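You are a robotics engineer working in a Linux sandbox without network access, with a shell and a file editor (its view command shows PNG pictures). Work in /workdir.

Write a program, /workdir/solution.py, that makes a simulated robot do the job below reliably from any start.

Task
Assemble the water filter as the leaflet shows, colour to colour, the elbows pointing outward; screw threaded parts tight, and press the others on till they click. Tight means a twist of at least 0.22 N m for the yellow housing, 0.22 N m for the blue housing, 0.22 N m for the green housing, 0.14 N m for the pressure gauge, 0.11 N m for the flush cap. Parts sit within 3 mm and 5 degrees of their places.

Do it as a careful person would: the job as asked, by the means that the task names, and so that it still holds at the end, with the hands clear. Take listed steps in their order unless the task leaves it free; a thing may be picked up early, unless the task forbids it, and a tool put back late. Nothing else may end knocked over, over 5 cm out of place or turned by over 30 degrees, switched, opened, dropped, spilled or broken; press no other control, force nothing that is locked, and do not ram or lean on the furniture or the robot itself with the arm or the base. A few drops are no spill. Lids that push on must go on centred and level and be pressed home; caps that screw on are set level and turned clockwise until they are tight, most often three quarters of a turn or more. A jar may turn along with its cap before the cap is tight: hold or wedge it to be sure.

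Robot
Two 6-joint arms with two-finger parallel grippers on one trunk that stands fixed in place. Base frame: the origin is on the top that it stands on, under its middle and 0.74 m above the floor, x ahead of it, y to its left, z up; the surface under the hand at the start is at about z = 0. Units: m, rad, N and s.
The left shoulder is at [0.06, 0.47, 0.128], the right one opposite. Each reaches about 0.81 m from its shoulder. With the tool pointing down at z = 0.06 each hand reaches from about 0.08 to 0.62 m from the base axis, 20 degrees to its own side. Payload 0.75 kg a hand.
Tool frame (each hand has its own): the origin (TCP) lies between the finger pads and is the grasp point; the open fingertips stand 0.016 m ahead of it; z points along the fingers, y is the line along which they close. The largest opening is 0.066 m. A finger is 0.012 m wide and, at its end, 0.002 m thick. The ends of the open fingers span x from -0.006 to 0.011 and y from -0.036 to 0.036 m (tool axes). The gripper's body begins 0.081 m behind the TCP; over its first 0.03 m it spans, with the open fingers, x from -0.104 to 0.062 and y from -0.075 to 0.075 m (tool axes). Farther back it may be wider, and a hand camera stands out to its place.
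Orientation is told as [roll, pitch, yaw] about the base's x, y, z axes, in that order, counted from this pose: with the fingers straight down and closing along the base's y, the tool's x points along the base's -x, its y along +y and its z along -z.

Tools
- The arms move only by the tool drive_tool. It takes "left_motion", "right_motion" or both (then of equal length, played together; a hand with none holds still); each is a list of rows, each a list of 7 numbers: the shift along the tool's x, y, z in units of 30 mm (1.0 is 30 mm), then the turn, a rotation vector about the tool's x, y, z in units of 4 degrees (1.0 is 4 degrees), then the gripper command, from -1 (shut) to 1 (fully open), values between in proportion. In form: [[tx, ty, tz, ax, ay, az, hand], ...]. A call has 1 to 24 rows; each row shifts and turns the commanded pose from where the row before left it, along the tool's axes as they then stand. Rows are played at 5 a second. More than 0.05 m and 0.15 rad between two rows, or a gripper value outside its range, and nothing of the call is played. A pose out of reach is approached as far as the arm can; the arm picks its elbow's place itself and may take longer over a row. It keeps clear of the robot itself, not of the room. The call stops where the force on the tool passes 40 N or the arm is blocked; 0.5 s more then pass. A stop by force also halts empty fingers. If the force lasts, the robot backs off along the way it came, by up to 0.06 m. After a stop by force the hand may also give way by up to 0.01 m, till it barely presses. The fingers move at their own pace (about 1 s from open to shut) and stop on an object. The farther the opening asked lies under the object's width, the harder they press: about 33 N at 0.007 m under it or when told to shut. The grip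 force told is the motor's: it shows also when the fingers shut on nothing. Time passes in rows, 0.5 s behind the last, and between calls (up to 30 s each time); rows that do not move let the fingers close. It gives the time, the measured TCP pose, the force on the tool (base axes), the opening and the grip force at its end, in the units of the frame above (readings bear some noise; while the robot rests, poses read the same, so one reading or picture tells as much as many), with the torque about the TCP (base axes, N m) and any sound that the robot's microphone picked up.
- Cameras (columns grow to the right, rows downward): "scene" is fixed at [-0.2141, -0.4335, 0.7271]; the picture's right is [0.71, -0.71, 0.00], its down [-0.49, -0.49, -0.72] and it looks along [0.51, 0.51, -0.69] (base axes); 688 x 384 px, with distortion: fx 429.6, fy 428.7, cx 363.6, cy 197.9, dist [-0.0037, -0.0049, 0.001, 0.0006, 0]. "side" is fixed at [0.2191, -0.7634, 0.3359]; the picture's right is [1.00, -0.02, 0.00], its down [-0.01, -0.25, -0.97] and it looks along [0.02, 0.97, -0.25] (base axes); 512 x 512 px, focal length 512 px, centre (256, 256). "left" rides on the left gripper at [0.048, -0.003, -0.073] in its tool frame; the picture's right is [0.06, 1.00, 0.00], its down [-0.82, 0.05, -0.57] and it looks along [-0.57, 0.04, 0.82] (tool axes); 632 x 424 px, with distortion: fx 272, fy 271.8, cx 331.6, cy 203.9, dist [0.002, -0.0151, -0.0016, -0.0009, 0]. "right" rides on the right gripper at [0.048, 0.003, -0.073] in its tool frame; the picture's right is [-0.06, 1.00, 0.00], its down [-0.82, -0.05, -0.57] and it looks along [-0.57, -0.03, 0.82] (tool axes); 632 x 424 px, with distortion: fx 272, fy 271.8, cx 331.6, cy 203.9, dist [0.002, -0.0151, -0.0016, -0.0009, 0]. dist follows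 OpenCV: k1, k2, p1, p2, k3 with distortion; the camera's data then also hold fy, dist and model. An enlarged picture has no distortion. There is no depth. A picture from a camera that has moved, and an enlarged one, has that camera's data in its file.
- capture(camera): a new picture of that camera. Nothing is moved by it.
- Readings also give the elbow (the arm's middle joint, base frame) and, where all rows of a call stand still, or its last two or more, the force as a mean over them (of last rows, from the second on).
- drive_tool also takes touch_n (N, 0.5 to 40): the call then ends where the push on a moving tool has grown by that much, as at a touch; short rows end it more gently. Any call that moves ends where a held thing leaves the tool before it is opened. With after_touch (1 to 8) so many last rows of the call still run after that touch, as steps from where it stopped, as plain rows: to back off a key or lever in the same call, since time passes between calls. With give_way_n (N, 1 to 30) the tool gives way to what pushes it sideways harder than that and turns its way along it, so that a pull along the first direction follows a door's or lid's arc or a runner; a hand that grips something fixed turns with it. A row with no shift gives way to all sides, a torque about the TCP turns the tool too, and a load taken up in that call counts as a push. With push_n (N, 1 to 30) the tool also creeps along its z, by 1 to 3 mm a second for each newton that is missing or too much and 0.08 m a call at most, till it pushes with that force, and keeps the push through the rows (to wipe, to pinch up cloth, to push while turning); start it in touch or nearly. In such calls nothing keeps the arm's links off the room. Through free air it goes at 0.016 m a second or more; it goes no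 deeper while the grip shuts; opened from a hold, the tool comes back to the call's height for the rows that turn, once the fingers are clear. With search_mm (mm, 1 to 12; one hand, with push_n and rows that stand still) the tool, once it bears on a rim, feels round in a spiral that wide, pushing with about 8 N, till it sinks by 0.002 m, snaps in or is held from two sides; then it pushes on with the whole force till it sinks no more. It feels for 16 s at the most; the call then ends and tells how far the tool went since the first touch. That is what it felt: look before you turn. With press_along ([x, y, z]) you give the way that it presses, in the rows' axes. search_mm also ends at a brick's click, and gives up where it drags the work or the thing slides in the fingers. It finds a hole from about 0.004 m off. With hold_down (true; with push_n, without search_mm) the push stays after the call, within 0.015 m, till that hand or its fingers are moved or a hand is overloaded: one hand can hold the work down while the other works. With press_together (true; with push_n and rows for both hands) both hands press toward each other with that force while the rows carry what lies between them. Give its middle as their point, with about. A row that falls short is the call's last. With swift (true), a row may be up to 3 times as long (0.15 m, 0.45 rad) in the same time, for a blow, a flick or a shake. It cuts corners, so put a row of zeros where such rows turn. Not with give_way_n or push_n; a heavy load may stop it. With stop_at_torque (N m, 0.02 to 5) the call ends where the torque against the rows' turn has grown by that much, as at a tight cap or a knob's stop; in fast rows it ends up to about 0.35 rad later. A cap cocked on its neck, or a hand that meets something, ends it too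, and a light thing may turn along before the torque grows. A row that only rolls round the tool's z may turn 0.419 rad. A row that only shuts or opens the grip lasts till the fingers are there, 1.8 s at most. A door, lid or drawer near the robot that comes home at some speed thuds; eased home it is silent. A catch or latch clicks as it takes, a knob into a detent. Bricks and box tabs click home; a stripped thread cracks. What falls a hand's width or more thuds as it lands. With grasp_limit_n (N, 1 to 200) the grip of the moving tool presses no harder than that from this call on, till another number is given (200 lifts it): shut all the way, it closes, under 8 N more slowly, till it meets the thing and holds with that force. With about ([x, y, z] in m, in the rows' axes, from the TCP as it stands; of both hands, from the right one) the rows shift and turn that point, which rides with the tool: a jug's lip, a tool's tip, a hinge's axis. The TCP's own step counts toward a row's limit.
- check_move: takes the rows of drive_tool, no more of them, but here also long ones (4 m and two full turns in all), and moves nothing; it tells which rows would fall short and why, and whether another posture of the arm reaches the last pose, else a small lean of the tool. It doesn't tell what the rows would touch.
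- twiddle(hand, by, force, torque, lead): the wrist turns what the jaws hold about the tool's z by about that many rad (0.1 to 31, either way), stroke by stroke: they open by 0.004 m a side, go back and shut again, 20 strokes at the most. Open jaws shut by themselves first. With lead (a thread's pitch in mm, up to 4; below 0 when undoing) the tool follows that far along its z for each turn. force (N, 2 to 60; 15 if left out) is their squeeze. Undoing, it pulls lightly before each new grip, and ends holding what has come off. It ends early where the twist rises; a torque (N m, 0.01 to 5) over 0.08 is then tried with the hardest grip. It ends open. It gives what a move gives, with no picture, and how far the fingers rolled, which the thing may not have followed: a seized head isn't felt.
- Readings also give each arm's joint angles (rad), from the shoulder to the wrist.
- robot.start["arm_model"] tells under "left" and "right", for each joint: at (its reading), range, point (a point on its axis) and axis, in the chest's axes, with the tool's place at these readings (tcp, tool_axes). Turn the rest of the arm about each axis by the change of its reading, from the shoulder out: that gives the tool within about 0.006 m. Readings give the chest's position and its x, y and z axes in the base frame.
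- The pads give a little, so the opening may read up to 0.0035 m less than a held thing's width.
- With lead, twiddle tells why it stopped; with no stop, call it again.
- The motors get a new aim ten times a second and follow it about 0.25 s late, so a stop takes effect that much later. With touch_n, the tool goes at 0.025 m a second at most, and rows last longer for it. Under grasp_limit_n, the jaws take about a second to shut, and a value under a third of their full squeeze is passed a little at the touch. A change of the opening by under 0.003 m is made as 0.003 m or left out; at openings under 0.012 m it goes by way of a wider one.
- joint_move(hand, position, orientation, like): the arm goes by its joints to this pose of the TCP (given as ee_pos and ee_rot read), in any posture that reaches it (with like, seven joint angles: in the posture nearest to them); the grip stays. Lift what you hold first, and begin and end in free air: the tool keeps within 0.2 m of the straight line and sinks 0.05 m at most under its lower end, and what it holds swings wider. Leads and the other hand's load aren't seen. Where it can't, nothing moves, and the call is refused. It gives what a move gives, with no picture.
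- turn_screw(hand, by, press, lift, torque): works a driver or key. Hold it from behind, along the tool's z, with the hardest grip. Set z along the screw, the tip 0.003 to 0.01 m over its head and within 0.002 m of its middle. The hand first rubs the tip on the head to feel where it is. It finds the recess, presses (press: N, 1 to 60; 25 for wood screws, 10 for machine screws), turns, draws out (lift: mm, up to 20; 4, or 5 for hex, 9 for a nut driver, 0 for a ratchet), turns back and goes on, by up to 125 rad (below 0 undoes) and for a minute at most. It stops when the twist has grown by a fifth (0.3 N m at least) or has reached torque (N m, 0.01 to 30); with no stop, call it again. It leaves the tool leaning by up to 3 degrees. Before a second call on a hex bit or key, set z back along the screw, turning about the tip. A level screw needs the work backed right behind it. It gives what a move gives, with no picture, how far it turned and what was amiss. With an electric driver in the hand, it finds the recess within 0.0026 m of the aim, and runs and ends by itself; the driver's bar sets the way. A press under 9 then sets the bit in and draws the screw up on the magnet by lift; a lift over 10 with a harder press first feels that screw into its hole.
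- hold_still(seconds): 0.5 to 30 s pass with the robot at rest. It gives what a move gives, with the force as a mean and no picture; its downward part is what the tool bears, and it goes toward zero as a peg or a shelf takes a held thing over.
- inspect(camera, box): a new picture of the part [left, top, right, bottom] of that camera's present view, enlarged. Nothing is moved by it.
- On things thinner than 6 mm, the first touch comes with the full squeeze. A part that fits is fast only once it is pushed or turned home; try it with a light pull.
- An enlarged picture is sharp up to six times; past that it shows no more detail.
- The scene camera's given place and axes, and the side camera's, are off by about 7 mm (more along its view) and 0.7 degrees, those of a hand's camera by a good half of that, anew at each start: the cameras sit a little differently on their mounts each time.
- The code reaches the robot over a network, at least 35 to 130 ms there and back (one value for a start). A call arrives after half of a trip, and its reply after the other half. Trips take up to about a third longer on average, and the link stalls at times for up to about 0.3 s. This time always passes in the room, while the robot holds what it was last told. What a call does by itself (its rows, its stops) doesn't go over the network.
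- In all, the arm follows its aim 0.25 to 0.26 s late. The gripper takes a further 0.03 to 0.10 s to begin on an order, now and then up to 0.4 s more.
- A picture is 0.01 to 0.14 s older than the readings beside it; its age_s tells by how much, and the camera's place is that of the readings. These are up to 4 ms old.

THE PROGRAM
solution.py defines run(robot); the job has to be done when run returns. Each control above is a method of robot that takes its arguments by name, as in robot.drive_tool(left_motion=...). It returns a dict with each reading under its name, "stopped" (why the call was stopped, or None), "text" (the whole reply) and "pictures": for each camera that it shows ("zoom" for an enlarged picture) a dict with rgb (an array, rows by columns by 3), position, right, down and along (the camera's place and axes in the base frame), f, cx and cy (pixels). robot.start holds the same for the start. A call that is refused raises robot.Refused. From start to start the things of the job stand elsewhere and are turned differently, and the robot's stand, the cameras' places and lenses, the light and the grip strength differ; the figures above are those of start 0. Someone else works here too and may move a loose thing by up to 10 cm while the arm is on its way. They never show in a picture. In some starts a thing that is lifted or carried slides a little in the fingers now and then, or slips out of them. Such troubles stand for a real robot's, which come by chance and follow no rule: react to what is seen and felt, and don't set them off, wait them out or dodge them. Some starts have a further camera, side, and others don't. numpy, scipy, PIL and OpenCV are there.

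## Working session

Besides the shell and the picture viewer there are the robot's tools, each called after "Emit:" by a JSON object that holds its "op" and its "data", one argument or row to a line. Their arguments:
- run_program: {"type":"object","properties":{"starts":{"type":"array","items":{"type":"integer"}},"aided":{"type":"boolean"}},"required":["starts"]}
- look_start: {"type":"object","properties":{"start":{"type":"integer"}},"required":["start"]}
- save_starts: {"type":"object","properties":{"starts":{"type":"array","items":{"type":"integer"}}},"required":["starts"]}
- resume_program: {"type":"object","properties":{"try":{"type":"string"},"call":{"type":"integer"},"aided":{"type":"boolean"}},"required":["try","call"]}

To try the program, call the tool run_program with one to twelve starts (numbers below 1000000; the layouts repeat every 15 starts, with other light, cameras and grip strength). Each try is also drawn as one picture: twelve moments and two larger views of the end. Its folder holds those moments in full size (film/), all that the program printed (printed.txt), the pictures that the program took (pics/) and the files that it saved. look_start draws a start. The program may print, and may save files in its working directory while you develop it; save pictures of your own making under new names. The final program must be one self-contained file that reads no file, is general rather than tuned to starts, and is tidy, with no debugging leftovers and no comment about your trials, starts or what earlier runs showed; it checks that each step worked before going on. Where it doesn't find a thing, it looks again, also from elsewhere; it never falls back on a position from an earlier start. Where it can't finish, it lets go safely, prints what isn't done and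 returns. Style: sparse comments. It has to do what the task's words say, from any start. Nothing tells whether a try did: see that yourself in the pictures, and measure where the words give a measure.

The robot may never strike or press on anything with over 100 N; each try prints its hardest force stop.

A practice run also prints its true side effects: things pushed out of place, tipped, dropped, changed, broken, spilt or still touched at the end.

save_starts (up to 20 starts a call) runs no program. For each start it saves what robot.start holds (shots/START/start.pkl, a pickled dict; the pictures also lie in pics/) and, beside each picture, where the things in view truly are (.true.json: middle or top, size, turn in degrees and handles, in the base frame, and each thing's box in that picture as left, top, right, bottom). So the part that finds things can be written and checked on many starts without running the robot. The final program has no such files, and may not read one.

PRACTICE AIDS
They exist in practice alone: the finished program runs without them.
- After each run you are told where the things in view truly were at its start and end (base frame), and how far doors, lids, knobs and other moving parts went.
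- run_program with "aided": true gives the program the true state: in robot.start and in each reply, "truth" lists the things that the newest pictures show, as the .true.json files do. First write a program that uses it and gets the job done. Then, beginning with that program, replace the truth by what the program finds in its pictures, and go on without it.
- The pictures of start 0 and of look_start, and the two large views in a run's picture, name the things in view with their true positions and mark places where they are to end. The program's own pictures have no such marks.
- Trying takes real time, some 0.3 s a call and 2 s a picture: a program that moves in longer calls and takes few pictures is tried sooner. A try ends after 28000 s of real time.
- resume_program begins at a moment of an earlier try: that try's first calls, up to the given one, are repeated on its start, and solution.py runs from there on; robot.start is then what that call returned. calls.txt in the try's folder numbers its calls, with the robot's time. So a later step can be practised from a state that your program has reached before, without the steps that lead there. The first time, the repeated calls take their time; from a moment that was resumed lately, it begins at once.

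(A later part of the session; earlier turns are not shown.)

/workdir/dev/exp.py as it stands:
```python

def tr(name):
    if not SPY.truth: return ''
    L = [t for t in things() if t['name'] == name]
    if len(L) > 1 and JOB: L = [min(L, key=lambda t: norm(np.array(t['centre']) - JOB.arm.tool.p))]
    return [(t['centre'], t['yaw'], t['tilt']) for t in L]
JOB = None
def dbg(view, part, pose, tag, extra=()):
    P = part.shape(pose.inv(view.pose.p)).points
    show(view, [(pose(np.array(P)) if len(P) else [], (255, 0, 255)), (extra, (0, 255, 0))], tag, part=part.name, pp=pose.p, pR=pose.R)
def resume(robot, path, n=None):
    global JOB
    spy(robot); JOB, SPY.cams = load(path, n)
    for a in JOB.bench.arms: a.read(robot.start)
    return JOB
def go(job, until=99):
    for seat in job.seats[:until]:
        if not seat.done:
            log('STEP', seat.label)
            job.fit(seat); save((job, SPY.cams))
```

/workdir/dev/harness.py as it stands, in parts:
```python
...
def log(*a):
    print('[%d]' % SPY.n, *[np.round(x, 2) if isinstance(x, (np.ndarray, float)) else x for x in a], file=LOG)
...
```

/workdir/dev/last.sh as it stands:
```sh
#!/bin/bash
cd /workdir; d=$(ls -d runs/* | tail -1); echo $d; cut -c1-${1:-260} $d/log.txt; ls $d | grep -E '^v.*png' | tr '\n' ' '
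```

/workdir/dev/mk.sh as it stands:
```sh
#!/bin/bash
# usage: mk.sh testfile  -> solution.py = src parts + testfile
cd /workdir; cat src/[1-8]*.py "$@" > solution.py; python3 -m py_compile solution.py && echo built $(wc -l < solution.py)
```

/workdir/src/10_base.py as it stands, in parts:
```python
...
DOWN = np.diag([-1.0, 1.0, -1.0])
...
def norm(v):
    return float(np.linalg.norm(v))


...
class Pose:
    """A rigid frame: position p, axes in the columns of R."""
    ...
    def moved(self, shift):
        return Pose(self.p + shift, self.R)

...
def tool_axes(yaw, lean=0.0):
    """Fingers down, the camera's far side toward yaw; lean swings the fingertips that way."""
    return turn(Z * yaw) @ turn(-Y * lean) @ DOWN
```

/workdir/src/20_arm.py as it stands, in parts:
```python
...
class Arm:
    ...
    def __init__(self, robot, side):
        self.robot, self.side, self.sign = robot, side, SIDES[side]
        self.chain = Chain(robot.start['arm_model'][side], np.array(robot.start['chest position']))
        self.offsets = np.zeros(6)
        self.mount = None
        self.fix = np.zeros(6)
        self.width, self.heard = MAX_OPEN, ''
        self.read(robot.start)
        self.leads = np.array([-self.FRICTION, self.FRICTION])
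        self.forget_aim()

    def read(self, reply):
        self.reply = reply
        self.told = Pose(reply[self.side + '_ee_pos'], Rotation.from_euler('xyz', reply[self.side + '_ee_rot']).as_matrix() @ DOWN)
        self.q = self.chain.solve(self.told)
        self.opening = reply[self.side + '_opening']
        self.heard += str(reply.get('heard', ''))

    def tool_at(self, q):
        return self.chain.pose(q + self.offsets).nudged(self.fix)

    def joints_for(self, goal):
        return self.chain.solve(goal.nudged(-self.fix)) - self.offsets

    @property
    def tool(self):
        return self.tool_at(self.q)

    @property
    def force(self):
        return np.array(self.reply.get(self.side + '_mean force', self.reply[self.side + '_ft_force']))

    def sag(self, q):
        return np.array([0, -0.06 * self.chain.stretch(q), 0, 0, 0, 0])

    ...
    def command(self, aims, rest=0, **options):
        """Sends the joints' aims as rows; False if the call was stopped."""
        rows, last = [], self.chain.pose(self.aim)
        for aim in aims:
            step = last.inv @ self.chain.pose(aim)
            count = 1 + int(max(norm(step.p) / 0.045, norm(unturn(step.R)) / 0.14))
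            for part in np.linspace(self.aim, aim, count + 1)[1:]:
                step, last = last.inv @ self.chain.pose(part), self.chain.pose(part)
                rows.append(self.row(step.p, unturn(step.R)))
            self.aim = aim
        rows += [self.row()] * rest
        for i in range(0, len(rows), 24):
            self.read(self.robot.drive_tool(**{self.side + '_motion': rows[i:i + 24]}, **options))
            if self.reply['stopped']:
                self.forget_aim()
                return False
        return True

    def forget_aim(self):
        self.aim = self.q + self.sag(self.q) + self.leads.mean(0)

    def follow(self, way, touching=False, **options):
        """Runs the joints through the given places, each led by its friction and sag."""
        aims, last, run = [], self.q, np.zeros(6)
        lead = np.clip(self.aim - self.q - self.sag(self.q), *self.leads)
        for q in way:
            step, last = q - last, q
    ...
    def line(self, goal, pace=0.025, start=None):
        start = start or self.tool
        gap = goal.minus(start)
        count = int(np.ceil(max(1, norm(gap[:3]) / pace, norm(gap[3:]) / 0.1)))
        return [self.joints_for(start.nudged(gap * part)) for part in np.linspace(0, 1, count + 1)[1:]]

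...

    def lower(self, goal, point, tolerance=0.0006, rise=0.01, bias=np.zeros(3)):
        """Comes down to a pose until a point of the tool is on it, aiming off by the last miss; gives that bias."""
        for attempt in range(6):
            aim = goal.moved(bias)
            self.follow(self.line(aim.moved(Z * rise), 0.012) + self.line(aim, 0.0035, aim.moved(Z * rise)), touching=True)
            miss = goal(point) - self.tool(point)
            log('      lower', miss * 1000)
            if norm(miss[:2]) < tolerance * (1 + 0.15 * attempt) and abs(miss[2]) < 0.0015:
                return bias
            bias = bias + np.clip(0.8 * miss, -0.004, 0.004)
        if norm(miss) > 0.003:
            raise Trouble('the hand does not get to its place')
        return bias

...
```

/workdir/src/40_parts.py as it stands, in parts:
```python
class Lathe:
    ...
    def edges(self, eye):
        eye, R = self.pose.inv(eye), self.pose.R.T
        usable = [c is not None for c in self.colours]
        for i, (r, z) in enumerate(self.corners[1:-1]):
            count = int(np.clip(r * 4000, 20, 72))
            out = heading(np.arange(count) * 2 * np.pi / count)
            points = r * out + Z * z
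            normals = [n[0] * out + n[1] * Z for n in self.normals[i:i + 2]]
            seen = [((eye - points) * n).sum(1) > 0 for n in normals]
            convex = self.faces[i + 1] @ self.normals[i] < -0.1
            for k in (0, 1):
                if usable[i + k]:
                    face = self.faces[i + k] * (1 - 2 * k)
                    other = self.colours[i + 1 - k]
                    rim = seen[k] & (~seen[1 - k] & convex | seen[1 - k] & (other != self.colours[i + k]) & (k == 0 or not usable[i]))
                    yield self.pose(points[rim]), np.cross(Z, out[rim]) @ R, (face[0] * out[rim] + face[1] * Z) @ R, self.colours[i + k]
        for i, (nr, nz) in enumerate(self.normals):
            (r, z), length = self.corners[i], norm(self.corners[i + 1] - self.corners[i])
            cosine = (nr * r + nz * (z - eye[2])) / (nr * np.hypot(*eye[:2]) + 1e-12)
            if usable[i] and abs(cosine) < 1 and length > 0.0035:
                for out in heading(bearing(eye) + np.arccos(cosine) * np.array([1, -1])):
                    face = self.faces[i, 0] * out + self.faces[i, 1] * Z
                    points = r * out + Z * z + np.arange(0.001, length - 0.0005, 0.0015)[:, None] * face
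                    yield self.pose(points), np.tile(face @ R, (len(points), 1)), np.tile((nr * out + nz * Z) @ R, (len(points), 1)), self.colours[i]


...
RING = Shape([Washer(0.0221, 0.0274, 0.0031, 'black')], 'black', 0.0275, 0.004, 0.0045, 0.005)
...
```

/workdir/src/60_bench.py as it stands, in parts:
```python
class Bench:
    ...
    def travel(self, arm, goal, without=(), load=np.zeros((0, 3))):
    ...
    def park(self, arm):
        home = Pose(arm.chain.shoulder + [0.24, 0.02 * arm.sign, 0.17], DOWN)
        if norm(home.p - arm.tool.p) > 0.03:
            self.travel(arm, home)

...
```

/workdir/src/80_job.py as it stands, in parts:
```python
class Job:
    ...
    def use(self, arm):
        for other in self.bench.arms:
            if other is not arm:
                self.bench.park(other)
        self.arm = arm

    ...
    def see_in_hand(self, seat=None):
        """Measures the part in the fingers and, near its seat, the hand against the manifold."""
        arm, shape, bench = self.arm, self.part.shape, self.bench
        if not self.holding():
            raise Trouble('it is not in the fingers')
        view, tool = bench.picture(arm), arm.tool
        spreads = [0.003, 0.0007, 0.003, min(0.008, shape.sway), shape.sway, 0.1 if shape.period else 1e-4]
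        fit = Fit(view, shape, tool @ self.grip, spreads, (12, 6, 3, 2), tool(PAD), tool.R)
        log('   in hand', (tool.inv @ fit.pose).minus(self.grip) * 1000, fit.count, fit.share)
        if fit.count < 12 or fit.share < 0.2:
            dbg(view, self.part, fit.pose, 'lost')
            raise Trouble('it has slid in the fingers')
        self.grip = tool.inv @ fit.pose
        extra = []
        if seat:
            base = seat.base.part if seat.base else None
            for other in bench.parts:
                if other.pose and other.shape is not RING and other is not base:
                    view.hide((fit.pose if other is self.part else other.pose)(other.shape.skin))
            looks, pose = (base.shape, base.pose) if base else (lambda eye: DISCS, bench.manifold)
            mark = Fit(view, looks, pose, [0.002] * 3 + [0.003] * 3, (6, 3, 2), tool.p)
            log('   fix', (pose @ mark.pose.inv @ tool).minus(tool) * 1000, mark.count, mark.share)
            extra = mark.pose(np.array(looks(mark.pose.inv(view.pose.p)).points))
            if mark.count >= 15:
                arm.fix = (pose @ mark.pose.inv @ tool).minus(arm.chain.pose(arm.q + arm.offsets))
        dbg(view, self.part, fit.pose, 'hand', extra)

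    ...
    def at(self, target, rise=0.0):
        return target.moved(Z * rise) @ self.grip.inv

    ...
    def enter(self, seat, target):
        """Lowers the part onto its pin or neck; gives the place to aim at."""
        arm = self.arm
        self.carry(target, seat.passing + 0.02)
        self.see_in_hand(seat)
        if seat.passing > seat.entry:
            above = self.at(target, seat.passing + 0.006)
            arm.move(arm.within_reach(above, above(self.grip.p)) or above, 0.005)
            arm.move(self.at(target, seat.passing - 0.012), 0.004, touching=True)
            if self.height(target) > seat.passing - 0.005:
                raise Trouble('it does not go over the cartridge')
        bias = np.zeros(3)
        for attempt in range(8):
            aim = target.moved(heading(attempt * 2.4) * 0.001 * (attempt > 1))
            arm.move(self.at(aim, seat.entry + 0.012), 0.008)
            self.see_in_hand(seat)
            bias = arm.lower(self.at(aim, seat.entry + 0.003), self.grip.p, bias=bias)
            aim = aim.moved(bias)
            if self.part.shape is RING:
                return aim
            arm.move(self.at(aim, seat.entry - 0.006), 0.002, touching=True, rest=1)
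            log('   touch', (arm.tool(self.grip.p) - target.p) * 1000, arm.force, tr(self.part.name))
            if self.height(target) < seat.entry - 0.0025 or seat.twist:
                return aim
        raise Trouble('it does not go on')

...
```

View /workdir/start0/pics/000_scene.png

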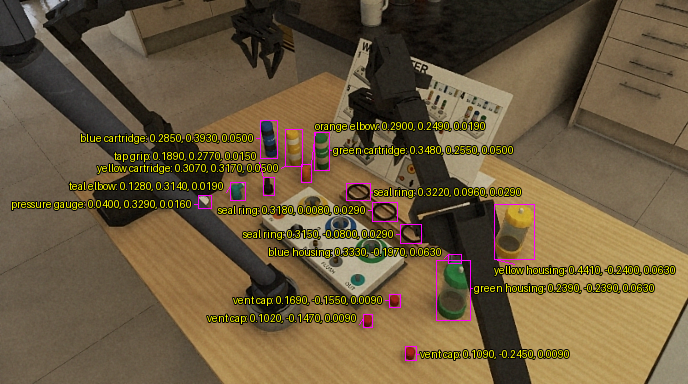

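```bash
cd /workdir; cat dev/e5.py; ls runs/025_start6 runs/026_start6; tail -30 runs/025_start6/log.txt | cut -c1-250; cat runs/026_start6/log.txt | cut -c1-200 | head -60
```

```text
def run(robot):
    job = resume(robot, '025_start6/state_324.pkl'); b = job.bench
    b.park(b.arms[0]); b.park(b.arms[1])
    for arm, goal in ((b.arms[0], Pose([.2, .08, .22], tool_axes(-1.2, 0))), (b.arms[0], Pose([.16, .04, .12], tool_axes(0, .4))), (b.arms[1], Pose([.2, -.1, .12], tool_axes(1.5, .4)))):
        job.use(arm); b.travel(arm, goal)
        q = arm.joints_for(goal); up = arm.joints_for(goal.moved(Z * .01)) - q
        log('up', up * 1000, 'leads', arm.leads * 1000)
        for name, least, parts, rest in (('A', 0, (1, .67, .33, 0), 0), ('B', .012, (1, .67, .33, 0), 0), ('C', .012, (1, .7, .4, .2, .08, 0), 0), ('D', .025, (1, 1, .5, 0), 0), ('E', .012, (1, .67, .33, 0), 2)):
            off = np.where(np.abs(up) > least, up, np.where(up < 0, -least, least)); bias = np.zeros(6); E = []; J = []
            for i in range(7):
                arm.follow([q + bias + off * k for k in parts], touching=True, rest=rest)
                E.append((goal(Z * .03) - arm.tool(Z * .03)) * 1000); J.append((q - arm.q) * 1000); bias += (q - arm.q) * (.9 if i == 0 else .5)
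            E = np.array(E); log(name, 'xy', np.linalg.norm(E[:, :2], axis=1), 'z', E[:, 2].round(1), 'joint sd', np.sqrt((np.array(J)[1:] ** 2).mean(0)))
runs/025_start6:
calls.txt
film
film.png
log.txt
pics
printed.txt
solution.py
state_114.pkl
state_140.pkl
state_179.pkl
state_248.pkl
state_324.pkl
state_50.pkl
state_71.pkl
state_89.pkl
v0036_see.pkl
v0036_see.png
v0038_see.pkl
v0038_see.png
v0041_hand.pkl
v0041_hand.png
v0043_hand.pkl
v0043_hand.png
v0045_hand.pkl
v0045_hand.png
v0050_see.pkl
v0050_see.png
v0052_see.pkl
v0052_see.png
v0054_see.pkl
v0054_see.png
v0057_hand.pkl
v0057_hand.png
v0059_hand.pkl
v0059_hand.png
v0061_hand.pkl
v0061_hand.png
v0071_see.pkl
v0071_see.png
v0074_see.pkl
v0074_see.png
v0077_see.pkl
v0077_see.png
v0080_hand.pkl
v0080_hand.png
v0082_hand.pkl
v0082_hand.png
v0084_hand.pkl
v0084_hand.png
v0089_see.pkl
v0089_see.png
v0092_see.pkl
v0092_see.png
v0095_see.pkl
v0095_see.png
v0098_hand.pkl
v0098_hand.png
v0100_hand.pkl
v0100_hand.png
v0102_hand.pkl
v0102_hand.png
v0114_see.pkl
v0114_see.png
v0116_see.pkl
v0116_see.png
v0119_see.pkl
v0119_see.png
v0124_hand.pkl
v0124_hand.png
v0126_hand.pkl
v0126_hand.png
v0128_hand.pkl
v0128_hand.png
v0140_see.pkl
v0140_see.png
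v0142_see.pkl
v0142_see.png
v0144_see.pkl
v0144_see.png
v0148_hand.pkl
v0148_hand.png
v0151_hand.pkl
v0151_hand.png
v0158_see.pkl
v0158_see.png
v0161_see.pkl
v0161_see.png
v0165_hand.pkl
v0165_hand.png
v0168_hand.pkl
v0168_hand.png
v0170_hand.pkl
v0170_hand.png
v0179_see.pkl
v0179_see.png
v0181_see.pkl
v0181_see.png
v0183_see.pkl
v0183_see.png
v0186_hand.pkl
v0186_hand.png
v0189_hand.pkl
v0189_hand.png
v0196_see.pkl
v0196_see.png
v0198_see.pkl
v0198_see.png
v0201_hand.pkl
v0201_hand.png
v0204_hand.pkl
v0204_hand.png
v0208_hand.pkl
v0208_hand.png
v0220_see.pkl
v0220_see.png
v0230_see.pkl
v0230_see.png
v0248_see.pkl
v0248_see.png
v0252_see.pkl
v0252_see.png
v0254_see.pkl
v0254_see.png
v0260_hand.pkl
v0260_hand.png
v0264_hand.pkl
v0264_hand.png
v0272_see.pkl
v0272_see.png
v0274_see.pkl
v0274_see.png
v0277_hand.pkl
v0277_hand.png
v0280_hand.pkl
v0280_hand.png
v0284_hand.pkl
v0284_hand.png
v0296_see.pkl
v0296_see.png
v0305_see.pkl
v0305_see.png
v0324_see.pkl
v0324_see.png
v0329_see.pkl
v0329_see.png
v0332_see.pkl
v0332_see.png
v0335_hand.pkl
v0335_hand.png
v0339_hand.pkl
v0339_hand.png
v0343_hand.pkl
v0343_hand.png

runs/026_start6:
calls.txt
film
film.png
log.txt
pics
printed.txt
solution.py
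[312]    turned False -0.36 [-1.25 -0.62 -0.31] [([0.312, 0.04, 0.103], 91.0, 0)]
[314]    tighten 0.02 -0.22 [([0.312, 0.04, 0.103], 91.0, 0)]
[315]    tighten 0.03 -0.09 [([0.312, 0.04, 0.103], 91.0, 0)]
[316]    tighten 0.04 0.04 [([0.312, 0.04, 0.103], 91.0, 0)]
[317]    tighten 0.06 0.25 [([0.312, 0.04, 0.103], 91.0, 0)]
[318]    tighten 0.08 0.27 [([0.312, 0.04, 0.103], 91.0, 0)]
[319]    tighten 0.09 0.44 [([0.312, 0.04, 0.103], 91.0, 0)]
[320]    tighten 0.1 0.55 [([0.312, 0.04, 0.103], 90.0, 0)]
[324]    see [-0.79  0.93  0.25 -0.   -0.    0.  ] 81 0.65
[324]    END blue housing True [-0.79  0.93  0.25] [([0.312, 0.04, 0.103], 90.0, 0)]
[324] saved
[324] STEP green housing
[324]    direct 0.1 [(0.1, 'right', 0), (9.1, 'right', 0.15), (36.1, 'right', 0.3), (36.75, 'left', 0.3)]
[324]    plan 0.1 right 0 [312.92 -49.48  40.02]
[329]    see [ 1.15  2.99 -1.09 -0.   -0.    0.  ] 95 0.77
[330]       lower [-2.55  0.06 -1.15]
[331]       lower [-0.47  0.68  0.77]
[332]    see [-0.03 -0.15  0.71 -0.   -0.    0.  ] 71 0.58
[333]    shut 52.2 [ 0.47  0.   -1.79 -0.    4.43 -0.  ]
[335]    in hand [ 0.02 -0.22  0.28  2.84  0.55 -0.  ] 58 0.6
[339]    in hand [ 0.24 -0.26 -0.3   2.28  0.54  0.  ] 64 0.66
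[339]    fix [-0.43  0.02  0.07 -0.25  0.51 -0.19] 137 0.94
[343]    in hand [-0.22 -0.11  0.22  0.99 -0.03  0.  ] 64 0.65
[343]    fix [-0.02 -0.22 -0.01 -0.14 -0.77  0.19] 92 1.0
[344]       lower [ 0.   -0.65  0.12]
[345]       lower [-1.01  0.75  0.02]
[346]       lower [ 0.94 -0.47 -0.58]
[347]       lower [-0.41  0.89  0.09]
[348]       lower [ 0.17 -0.43 -4.69]
[349]       lower [0.38 0.37 3.22]
[330] up [  0.     1.59 -35.58  -0.    33.98  -0.02] leads [[ -3.63 -53.84  38.03  -9.33 -29.93 -69.75]
 [  4.37 -26.84  50.36  -2.27 -24.92 -65.13]]
[337] A xy [2.17 0.67 1.13 0.39 0.37 0.88 0.66] z [-0.3 -2.8  0.3 -2.8  0.3 -1.1  1.4] joint sd [2.31 2.63 3.48 2.44 3.04 0.89]
[344] B xy [1.94 0.39 0.93 0.7  0.03 0.15 0.26] z [-1.2  0.7  0.3 -0.6  0.1 -0.7  0. ] joint sd [1.97 1.63 3.25 2.78 3.46 1.81]
[351] C xy [2.24 0.69 0.54 0.91 0.17 0.59 0.7 ] z [-1.5  0.   0.2 -0.4  0.4  0.  -0.2] joint sd [2.37 2.28 3.75 2.9  4.49 2.82]
[358] D xy [1.65 0.51 0.66 0.19 0.1  0.5  0.24] z [-1.2 -0.3 -0.3  0.6  0.3  0.5  0. ] joint sd [0.83 2.23 3.19 2.35 4.13 1.7 ]
[365] E xy [1.26 0.59 0.84 0.86 0.46 0.27 0.6 ] z [-1.1  0.1  0.  -0.   0.4 -0.3  0.2] joint sd [0.75 2.83 4.11 2.45 3.62 1.81]
[367] up [  0.    -9.87 -20.07   3.74  27.34 -12.75] leads [[  2.97 -68.05  68.77 -23.56 -57.02 -36.19]
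 [ 11.57 -41.66  82.3  -15.9  -50.81 -30.37]]
[374] A xy [1.53 1.07 0.53 0.69 0.54 0.33 1.01] z [-0.9  0.1  0.2  0.7  1.2  0.3  0.1] joint sd [1.05 1.74 1.49 1.21 3.87 2.85]
[381] B xy [2.25 0.91 0.47 0.48 0.88 0.21 0.23] z [ 0.3  0.7 -0.5 -0.3  0.2  0.1  0.1] joint sd [1.61 1.22 2.87 3.2  3.91 3.82]
[388] C xy [1.65 0.95 0.3  0.42 0.76 0.8  1.31] z [ 0.7 -0.3 -0.6  1.7  0.3 -1.2 -0. ] joint sd [2.05 1.37 2.82 2.87 3.65 2.52]
[395] D xy [2.11 0.73 0.55 0.9  0.68 0.29 0.61] z [-0.6  0.7 -0.  -0.7  0.6 -0.8 -0.5] joint sd [0.81 2.54 3.32 0.87 2.56 4.04]
[402] E xy [1.34 0.68 0.83 0.89 0.49 0.97 0.9 ] z [-1.7  0.7  0.6  0.4  0.7  0.6 -0.5] joint sd [2.12 1.43 1.84 3.1  2.5  2.31]
[406] up [  0.   -13.67 -20.41  -6.57  33.43   9.32] leads [[ 13.09 -14.89 -13.36 -14.97  -5.11  23.02]
 [ 20.79  12.25   1.39 -10.67   3.3   27.37]]
[413] A xy [0.71 0.68 0.5  2.16 0.62 0.43 1.61] z [ 1.7  0.  -0.4 -0.3  0.5 -0.8  0.1] joint sd [1.99 2.27 2.96 4.66 5.4  4.58]
[420] B xy [2.39 1.1  0.39 0.56 0.48 0.12 0.78] z [ 2.3 -1.  -0.1 -0.3 -0.8  0.2  0.3] joint sd [2.39 2.18 3.22 6.13 3.   6.34]
[427] C xy [1.42 0.57 0.67 0.35 0.14 0.69 0.17] z [ 1.5  1.1 -0.3  0.2  0.8 -0.7  0.7] joint sd [1.58 2.45 1.73 1.89 2.74 3.46]
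[434] D xy [2.24 1.21 0.81 0.27 0.44 0.82 0.36] z [ 2.3 -1.1  0.6  1.  -0.3 -0.1  0. ] joint sd [0.53 2.06 2.75 2.25 2.77 2.56]
[441] E xy [2.26 0.04 0.87 0.87 0.38 0.48 0.76] z [ 3.3 -0.7 -0.3 -0.   0.2 -0.5 -0.5] joint sd [2.77 1.72 1.98 5.18 3.67 3.98]
```

```bash
cd /workdir; python3 - <<'E'
import re
s=open('src/20_arm.py').read()
s=s.replace('''        self.leads = np.array([-self.FRICTION, self.FRICTION])
        self.forget_aim()
''','''        self.leads = np.array([-self.FRICTION, self.FRICTION])
        self.reset_aim()
''')
s=s.replace('''            if self.reply['stopped']:
                self.forget_aim()
                return False
        return True

    def forget_aim(self):
        self.aim = self.q + self.sag(self.q) + self.leads.mean(0)
''','''            if self.reply['stopped']:
                self.reset_aim()
                return False
        return True

    def reset_aim(self):
        """Rows are relative, so the commanded pose is set anew wherever it is not known."""
        self.aim = self.q + self.sag(self.q) + self.leads.mean(0)
        pose = self.chain.pose(self.aim)
        angles = Rotation.from_matrix(pose.R @ DOWN).as_euler('xyz')
        self.read(self.robot.joint_move(hand=self.side, position=pose.p.tolist(), orientation=angles.tolist(),
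                                        like=np.insert(self.aim, 2, 0).tolist()))
''')
a=s.index('    def lower(self'); b=s.index('    @property\n    def twist')
s=s[:a]+'''    def lower(self, goal, point, tolerance=0.0006, rise=0.01):
        """Comes down to a pose, each joint from the same side, until a point of the tool is on it."""
        q = self.joints_for(goal)
        up = self.joints_for(goal.moved(Z * rise)) - q
        up = np.copysign(np.maximum(np.abs(up), rise * np.array([0.9, 1.2, 1.2, 1.5, 1.5, 1.2])), np.where(np.abs(up) < 1e-3, 1, up))
        for attempt in range(6):
            self.follow(self.line(self.tool_at(q + up), 0.012) + [q + up * part for part in (1, 0.6, 0.25, 0)], touching=True)
            miss = goal(point) - self.tool(point)
            log('      lower', miss * 1000, (q - self.q) * 1000)
            if norm(miss[:2]) < tolerance * (1 + 0.15 * attempt) and abs(miss[2]) < 0.001 + tolerance:
                return
            self.leads += np.clip(q - self.q, -0.008, 0.008) * (0.5 if attempt else 0.9)

'''+s[b:]
open('src/20_arm.py','w').write(s)
s=open('src/80_job.py').read()
s=s.replace('''        bias = np.zeros(3)
''','').replace('''            bias = arm.lower(self.at(aim, seat.entry + 0.003), self.grip.p, bias=bias)
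            aim = aim.moved(bias)
''','''            arm.lower(self.at(aim, seat.entry + 0.003), self.grip.p)
''')
open('src/80_job.py','w').write(s)
E
cat > dev/e5.py <<'E'
def run(robot):
    job = resume(robot, '025_start6/state_324.pkl'); b = job.bench
    for a in b.arms:
        a.leads = np.array([-a.FRICTION, a.FRICTION]); q0 = a.q; a.reset_aim(); log('reset', (a.q - q0) * 1000, (a.aim - a.q) * 1000)
    b.park(b.arms[0]); b.park(b.arms[1])
    for arm, goal in ((b.arms[0], Pose([.2, .08, .22], tool_axes(-1.2, 0))), (b.arms[0], Pose([.16, .04, .12], tool_axes(0, .4))), (b.arms[1], Pose([.2, -.1, .12], tool_axes(1.5, .4)))):
        job.use(arm); b.travel(arm, goal)
        log('leads', arm.leads * 1000)
        arm.lower(goal, Z * .03, 0.00001)
    for a in b.arms: log('leads', a.leads * 1000)
    go(job, 10)
E
dev/mk.sh dev/harness.py dev/exp.py dev/e5.py
```

```text
built 1293
```

Emit:
{"op": "resume_program", "data": {
  "try": "025_start6",
  "call": 324,
  "aided": true
}}

```text
start 6: the program ran to its end; ended at 720 s after 104 calls; force stops 0; side effects: none; picture: runs/027_start6/film.png
truly, at the start (base frame, m): seal ring middle [0.422, 0.154, 0.029], turned -77.0 degrees; seal ring middle [0.442, 0.068, 0.029], turned -77.0 degrees; seal ring middle [0.461, -0.018, 0.029], turned -77.0 degrees; yellow cartridge middle [0.403, 0.361, 0.05], turned -109.0 degrees; yellow housing middle [0.545, -0.158, 0.063], turned -74.0 degrees; vent cap middle [0.154, -0.083, 0.009], turned -65.0 degrees; blue cartridge middle [0.264, 0.342, 0.05], turned -124.0 degrees; blue housing middle [0.454, -0.214, 0.063], turned -113.0 degrees; vent cap middle [0.368, -0.246, 0.009], turned -98.0 degrees; green cartridge middle [0.484,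 0.233, 0.05], turned -83.0 degrees; green housing middle [0.337, -0.183, 0.063], turned -62.0 degrees; vent cap middle [0.24, -0.167, 0.009], turned -70.0 degrees; orange elbow middle [0.307, 0.28, 0.019], turned -157.0 degrees; teal elbow middle [0.413, 0.257, 0.019], turned 25.0 degrees; tap grip middle [0.16, 0.16, 0.015], turned 11.0 degrees; pressure gauge middle [0.131, 0.238, 0.016], turned -120.0 degrees
truly, at the end (base frame, m): seal ring middle [0.312, 0.132, 0.038], turned -141.0 degrees; seal ring middle [0.311, 0.041, 0.038], turned -155.0 degrees; seal ring middle [0.313, -0.052, 0.038], turned -26.0 degrees; yellow cartridge middle [0.312, 0.132, 0.087], turned -150.0 degrees; yellow housing middle [0.312, 0.132, 0.103], turned 157.0 degrees; vent cap middle [0.312, 0.132, 0.165], turned -42.0 degrees; blue cartridge middle [0.312, 0.04, 0.086], turned -150.0 degrees; blue housing middle [0.312, 0.04, 0.103], turned 91.0 degrees; vent cap middle [0.368, -0.246, 0.009], turned -98.0 degrees; green cartridge middle [0.312, -0.052, 0.086], turned -150.0 degrees; green housing middle [0.312, -0.052, 0.103], turned 103.0 degrees; vent cap middle [0.24, -0.167, 0.009], turned -70.0 degrees; orange elbow middle [0.307, 0.28, 0.019], turned -157.0 degrees; teal elbow middle [0.413, 0.257, 0.019], turned 25.0 degrees; tap grip middle [0.16, 0.16, 0.015], turned 11.0 degrees; pressure gauge middle [0.131, 0.238, 0.016], turned -120.0 degrees
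```

```bash
cd /workdir; dev/last.sh 200
```

```text
runs/027_start6
[325] reset [ 0.69 -1.31  4.88 -0.61 -1.44  0.54] [ -0.69 -28.64  -4.88   0.61   1.44  -0.54]
[326] reset [ 0.16  0.8   0.05 -0.25  1.15  0.07] [ -0.16 -15.36  -0.05   0.25  -1.15  -0.07]
[329] leads [[ -5.19  -5.63 -13.84  -2.87  -3.34  -3.06]
 [  0.07  20.37   0.16   3.13   2.18   2.45]]
[330]       lower [-0.36 -0.86  0.38] [ 4.49 -0.16 -1.05 -5.36 -2.03  3.83]
[331]       lower [-1.82 -0.85 -1.03] [-0.12  1.42  1.44  8.92 -1.81  0.53]
[332]       lower [-0.57 -0.05  0.39] [-2.05  2.29 -4.49  6.08  5.59 -4.21]
[333]       lower [ 1.41  0.81 -0.14] [-2.19  1.24 -1.26 -3.    2.81  0.4 ]
[334]       lower [ 0.22  0.2  -0.02] [ 2.24 -1.45  2.07 -5.25 -1.9   4.59]
[335]       lower [ 0.32 -0.19 -0.47] [-1.05  1.48 -0.48  0.88 -0.38 -1.51]
[336] leads [[ -3.53  -3.08 -16.59  -6.49  -4.1    0.01]
 [  1.43  22.99  -2.76   0.09   1.71   5.41]]
[337]       lower [ 0.65  0.12 -0.74] [-1.33  0.05  2.66 -0.88 -3.61 -3.57]
[338]       lower [-0.09  0.14  0.63] [-0.46  2.75 -6.9   2.72  8.93 -0.67]
[339]       lower [-0.11  0.39  0.08] [ 1.01  2.2  -3.21 -0.84  6.17  1.02]
[340]       lower [0.11 0.52 0.02] [-1.04 -2.6   3.4   1.25 -2.47  1.94]
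[341]       lower [-0.65  0.17  0.06] [ 1.71 -2.3   3.46 -0.93 -2.59  5.3 ]
[342]       lower [-0.05  0.42  0.16] [ 0.25 -1.97  2.55 -0.58 -1.08 -2.93]
[345] leads [[ -3.6  -11.41 -10.95  -1.86  -5.3   -4.89]
 [  0.99  15.18   3.65   4.56   1.85   1.28]]
[346]       lower [0.58 1.25 0.08] [ 0.33  1.09  0.08  0.52 -6.79  1.8 ]
[347]       lower [0.   0.44 0.65] [ 1.16  2.35 -6.47 -3.43  7.6   5.66]
[348]       lower [-0.1   0.04  0.05] [ 0.49  2.11 -3.98 -1.76  5.78  1.72]
[349]       lower [0.11 0.71 0.06] [ 0.23  0.38  0.4   1.45 -3.89 -3.63]
[350]       lower [ 0.36  0.04 -0.16] [ 0.49  2.43 -3.57 -4.1   4.07  3.3 ]
[351]       lower [ 0.44 -0.19 -0.04] [-1.35 -1.77  3.3   1.37 -4.71 -3.26]
[351] leads [[ -6.49  -3.84 -13.25  -3.9   -3.93  -2.85]
 [ -0.94  22.19   1.07   3.29   1.66   3.09]]
[351] leads [[ -2.8   -7.68 -16.03  -4.63  -6.99  -1.37]
 [  1.79  18.91  -1.43   1.8    0.16   4.8 ]]
[351] STEP green housing
[351]    direct 0.1 [(0.1, 'right', 0), (9.1, 'right', 0.15), (36.1, 'right', 0.3), (36.75, 'left', 0.3)]
[351]    plan 0.1 right 0 [312.92 -49.48  40.02]
[353]    see [ 1.5   2.94 -1.04 -0.   -0.    0.  ] 91 0.73
[354]       lower [ 0.13 -0.46  0.22] [ 0.76 -0.61  0.09 -3.61  1.05  4.72]
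[355]    see [-0.5   0.1   0.75 -0.   -0.   -0.  ] 66 0.53
[356]    shut 52.2 [ 1.4   0.   -1.39  0.    4.41  0.  ]
[358]    in hand [-0.13 -0.2   0.44  2.84  0.23  0.  ] 63 0.64
[361]    in hand [ 0.09 -0.33 -0.04  2.41  0.9   0.  ] 63 0.64
[361]    fix [-0.17 -0.17  0.08 -0.04  0.26 -0.46] 136 0.95
[365]    in hand [ 0.12 -0.28 -0.1   2.32  0.99  0.  ] 64 0.65
[365]    fix [ 0.04 -0.01 -0.12 -0.42 -1.05  0.09] 97 1.0
[366]       lower [-0.63 -0.94  2.33] [ 2.07 -5.52  1.32 -3.02  3.65  3.09]
[367]       lower [ 0.45 -0.74 -0.77] [-0.9   0.5   1.75 -1.04 -0.6  -1.74]
[368]       lower [-0.25 -0.82  0.44] [-1.93  2.5  -5.56  2.35  7.56 -3.05]
[369]       lower [-0.04  0.44 -0.44] [-0.42 -2.03  4.77  1.48 -5.4  -1.04]
[370]    touch [1.15 0.83 5.47] [ 6.2 11.8  4.4] [([0.312, -0.052, 0.109], 108.0, 0)]
[370]    stroke 3.73 5.4
[372]    first [0.92 1.03 2.84] 0.08 [-3.5 -7.  -1.4] [([0.312, -0.052, 0.106], 160.0, 0)]
[377]    see [ 0.54  0.29  0.18 -0.    0.    0.  ] 68 0.55
[377]    stands [0.54 0.29 3.02] [([0.312, -0.052, 0.106], 159.0, 0)]
[378]       lower [-1.14  0.18 -1.5 ] [1.15 1.73 2.17 2.41 0.03 2.18]
[379]       lower [-0.45  0.7  -0.09] [-0.3   4.2  -6.59  4.24  5.49  0.49]
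[382]    turned True 0.05 [-0.36  0.25  0.14] [([0.312, -0.052, 0.104], -150.0, 0)]
[387]    see [ 0.75  0.58  0.15 -0.    0.    0.  ] 58 0.48
[387]    stands [0.75 0.58 0.29] [([0.312, -0.052, 0.104], -150.0, 0)]
[388]       lower [ 1.12 -0.58 -3.78] [-1.05  5.26  3.96 -3.53 -3.96 -0.02]
[389]       lower [-1.34  0.95  2.22] [ 0.05 -1.2  -5.44  7.71  5.04  0.43]
[390]       lower [ 0.73 -0.88 -1.83] [ -2.61  -3.15  11.25   0.99 -10.16   0.51]
[392]     drive_tool stopped in row 18 (right hand): the torque grew by the amount asked; the commanded pose is now the measured one stopped in row 18 (right hand): the torque grew by the amount asked
[393]    turned False 0.06 [-0.85 -0.83 -1.04] [([0.312, -0.052, 0.103], 103.0, 0)]
[395]    tighten 0.02 0.24 [([0.312, -0.052, 0.103], 103.0, 0)]
[396]    tighten 0.03 0.33 [([0.312, -0.052, 0.103], 103.0, 0)]
[397]    tighten 0.04 0.44 [([0.312, -0.052, 0.103], 103.0, 0)]
[398]    tighten 0.06 0.63 [([0.312, -0.052, 0.103], 103.0, 0)]
[402]    see [-0.04 -0.22 -0.18  0.   -0.   -0.  ] 89 0.72
[402]    END green housing True [-0.04 -0.22 -0.18] [([0.312, -0.052, 0.103], 103.0, 0)]
[402] saved
[402] STEP vent cap on the yellow housing
[402]    direct 0.07 [(np.float64(0.04), 'left', 0), (np.float64(0.28), 'left', 0.15), (np.float64(0.89), 'left', 0.3), (np.float64(1.87), 'left', 0.45)]
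[402]    plan 0.07 left 0 [312.27 134.52 156.02]
[406]    see [ 2.01  3.21  0.47 -0.   -0.   -0.  ] 36 0.67
[407]       lower [-3.22 -0.61 -1.02] [ 6.46  0.44  2.64 -1.6  -3.81  8.2 ]
[408]       lower [-1.56 -0.64  2.45] [ 2.13 -7.36  5.65  2.22 -4.89  0.04]
[409]    see [ 0.13 -0.32 -1.7  -0.    0.   -0.  ] 33 0.61
[410]       lower [-0.42 -0.34  0.66] [ 0.37 -3.97  5.31  1.28 -5.88 -0.47]
[411]    shut 16.0 [-0.23  0.   -1.64 -0.   -4.62  0.  ]
[413]    in hand [-0.56 -0.05  0.85  0.06 -0.76  0.  ] 15 0.75
[415]    in hand [-0.07 -0.23  0.18 -0.09  0.03  0.  ] 12 0.6
[415]    fix [ 0.1  -0.78  0.62  0.09  0.06  0.  ] 31 0.6
[417]    in hand [-0.06  0.13  0.14 -0.25 -0.39 -0.  ] 12 0.6
[417]    fix [ 0.19 -0.52 -0.01  0.13  0.04  0.  ] 26 0.53
[418]       lower [-1.29 -0.16  1.04] [ 2.25 -3.86  1.92  0.85  0.16  2.  ]
[419]       lower [-0.64 -0.42 -0.28] [-0.27 -2.68  4.69  4.   -5.41 -1.97]
[420]       lower [-0.16  0.12 -0.08] [-1.89 -1.85  2.86  3.86 -2.6   3.54]
[421]    touch [ 0.48 -0.98  4.66] [ 1.  -1.8  2.9] [([0.312, 0.133, 0.17], -43.0, 0)]
[422]    push 4 0 0 [ 0.26 -0.86  0.16] [ 0.22 -1.35  5.54] 
[423]    push 9 0 0 [ 0.38 -0.81  0.  ] [ 2.01 -3.48 11.41] 
[424]     drive_tool  heard: snap
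[424]    push 14 0 0 [ 0.38 -0.98 -0.99] [ 3.03 -5.89 16.84] snap
[428]    see [-0.36 -0.23  2.24 -0.    0.    0.  ] 31 0.57
[428]    END vent cap on the yellow housing True [-0.36 -0.23  2.24] [([0.312, 0.132, 0.165], -42.0, 0)]
[428] saved
v0353_see.png v0355_see.png v0358_hand.png v0361_hand.png v0365_hand.png v0377_see.png v0387_see.png v0402_see.png v0406_see.png v0409_see.png v0413_hand.png v0415_hand.png v0417_hand.png v0428_see.png 
```

```bash
cd /workdir; cat dev/mont.py; cat /tmp/crop.py; python3 dev/mont.py 2 1 runs/027_start6/v0409_see.png runs/027_start6/v0413_hand.png runs/027_start6/v0417_hand.png runs/027_start6/v0428_see.png
```

```text
import sys,cv2,numpy as np
def mont(files,out,cols=2,scale=1.0,label=True):
    ims=[]
    for f in files:
        i=cv2.imread(f) if isinstance(f,str) else f
        if scale!=1: i=cv2.resize(i,None,fx=scale,fy=scale,interpolation=cv2.INTER_AREA if scale<1 else cv2.INTER_CUBIC)
        if label and isinstance(f,str): cv2.putText(i,f.split('/')[-1][:-4],(3,12),0,0.45,(0,255,255),1)
        ims.append(i)
    h=max(i.shape[0] for i in ims);w=max(i.shape[1] for i in ims)
    rows=(len(ims)+cols-1)//cols
    o=np.zeros((rows*h,cols*w,3),np.uint8)
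    for k,i in enumerate(ims): o[k//cols*h:k//cols*h+i.shape[0],k%cols*w:k%cols*w+i.shape[1]]=i
    cv2.imwrite(out,o)
if __name__=='__main__':
    mont(sys.argv[3:],'/workdir/pics/m.png',int(sys.argv[1]),float(sys.argv[2]))
import sys; sys.path.insert(0,'/workdir/dev')
from dims import *
out=[]
for f in sys.argv[2:]:
    v=loadview(f); sh=SHAPES[v.d['part']]; c=v.project(v.part(Z*sh.height/2)); h=int(max(sh.height,2*sh.radius)*.8*272/norm(v.part(Z*sh.height/2)-v.pose.p))
    s=150/h
    out.append(show(v,[],s,(max(0,c[0]-h),max(0,c[1]-h),c[0]+h,c[1]+h)))
mont(out,'/workdir/pics/m.png',int(sys.argv[1]))
```

View /workdir/pics/m.png

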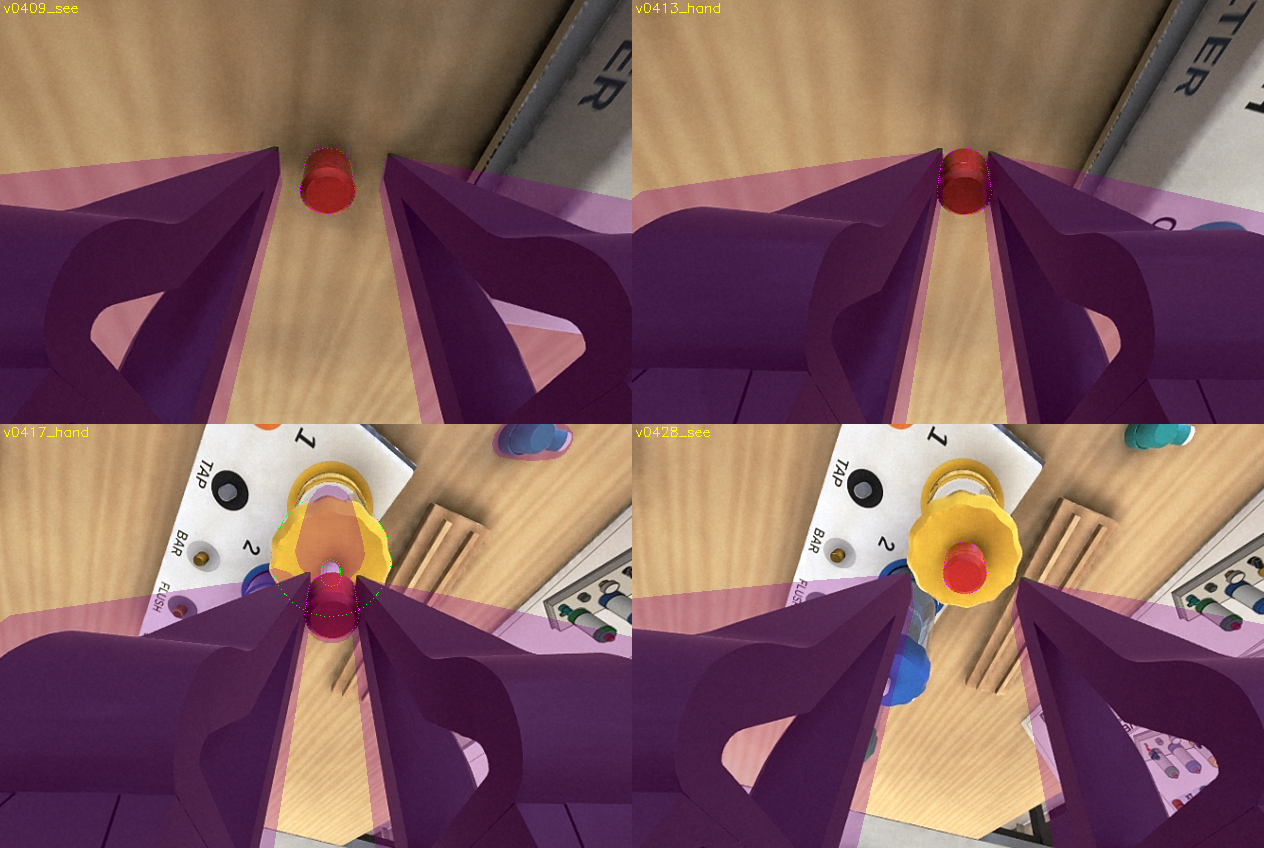

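```bash
cd /workdir; python3 - <<'E'
s=open('src/80_job.py').read()
s=s.replace('''                if other.pose and other.shape is not RING and other is not base:
''','''                if other is self.part or other.pose and other.shape is not RING and not base:
''')
open('src/80_job.py','w').write(s)
s=open('src/40_parts.py').read()
s=s.replace("count = int(np.clip(r * 4000, 20, 72))","count = int(np.clip(r * 6000, 28, 72))")
open('src/40_parts.py','w').write(s)
E
cat > dev/e5.py <<'E'
def run(robot):
    job = resume(robot, '027_start6/state_428.pkl'); b = job.bench
    go(job, 13)
E
dev/mk.sh dev/harness.py dev/exp.py dev/e5.py
```

```text
built 1285
```

Emit:
{"op": "resume_program", "data": {
  "try": "027_start6",
  "call": 428,
  "aided": true
}}

```text
start 6: the program crashed; ended at 809 s after 69 calls; force stops 0; side effects: none; picture: runs/028_start6/film.png
truly, at the start (base frame, m): seal ring middle [0.422, 0.154, 0.029], turned -77.0 degrees; seal ring middle [0.442, 0.068, 0.029], turned -77.0 degrees; seal ring middle [0.461, -0.018, 0.029], turned -77.0 degrees; yellow cartridge middle [0.403, 0.361, 0.05], turned -109.0 degrees; yellow housing middle [0.545, -0.158, 0.063], turned -74.0 degrees; vent cap middle [0.154, -0.083, 0.009], turned -65.0 degrees; blue cartridge middle [0.264, 0.342, 0.05], turned -124.0 degrees; blue housing middle [0.454, -0.214, 0.063], turned -113.0 degrees; vent cap middle [0.368, -0.246, 0.009], turned -98.0 degrees; green cartridge middle [0.484, 0.233, 0.05], turned -83.0 degrees; green housing middle [0.337, -0.183, 0.063], turned -62.0 degrees; vent cap middle [0.24, -0.167, 0.009], turned -70.0 degrees; orange elbow middle [0.307, 0.28, 0.019], turned -157.0 degrees; teal elbow middle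 [0.413, 0.257, 0.019], turned 25.0 degrees; tap grip middle [0.16, 0.16, 0.015], turned 11.0 degrees; pressure gauge middle [0.131, 0.238, 0.016], turned -120.0 degrees
truly, at the end (base frame, m): seal ring middle [0.312, 0.132, 0.038], turned -140.0 degrees; seal ring middle [0.311, 0.041, 0.038], turned -155.0 degrees; seal ring middle [0.313, -0.052, 0.038], turned -26.0 degrees; yellow cartridge middle [0.312, 0.132, 0.087], turned -150.0 degrees; yellow housing middle [0.312, 0.132, 0.103], turned 157.0 degrees; vent cap middle [0.312, 0.132, 0.165], turned -42.0 degrees; blue cartridge middle [0.312, 0.04, 0.086], turned -150.0 degrees; blue housing middle [0.312, 0.04, 0.103], turned 91.0 degrees; vent cap middle [0.312, -0.052, 0.165], turned -75.0 degrees; green cartridge middle [0.312, -0.052, 0.086], turned -150.0 degrees; green housing middle [0.312, -0.052, 0.103], turned 103.0 degrees; vent cap middle [0.312, 0.04, 0.165], turned -75.0 degrees; orange elbow middle [0.307, 0.28, 0.019], turned -157.0 degrees; teal elbow middle [0.413, 0.257, 0.019], turned 25.0 degrees; tap grip middle [0.16, 0.16, 0.015], turned 11.0 degrees; pressure gauge middle [0.131, 0.238, 0.016], turned -120.0 degrees
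Traceback (most recent call last):
  File "solution.py", line 1285, in run
    go(job, 13)
    ~~^^^^^^^^^
  File "solution.py", line 1282, in go
    job.fit(seat); save((job, SPY.cams))
    ~~~~~~~^^^^^^
  File "solution.py", line 1199, in fit
    self.take(leg)
    ~~~~~~~~~^^^^^
  File "solution.py", line 1089, in take
    self.close_on(leg.hand)
    ~~~~~~~~~~~~~^^^^^^^^^^
  File "solution.py", line 1084, in close_on
    raise Trouble('the fingers missed it')
<run_path>.Trouble: the fingers missed it
```

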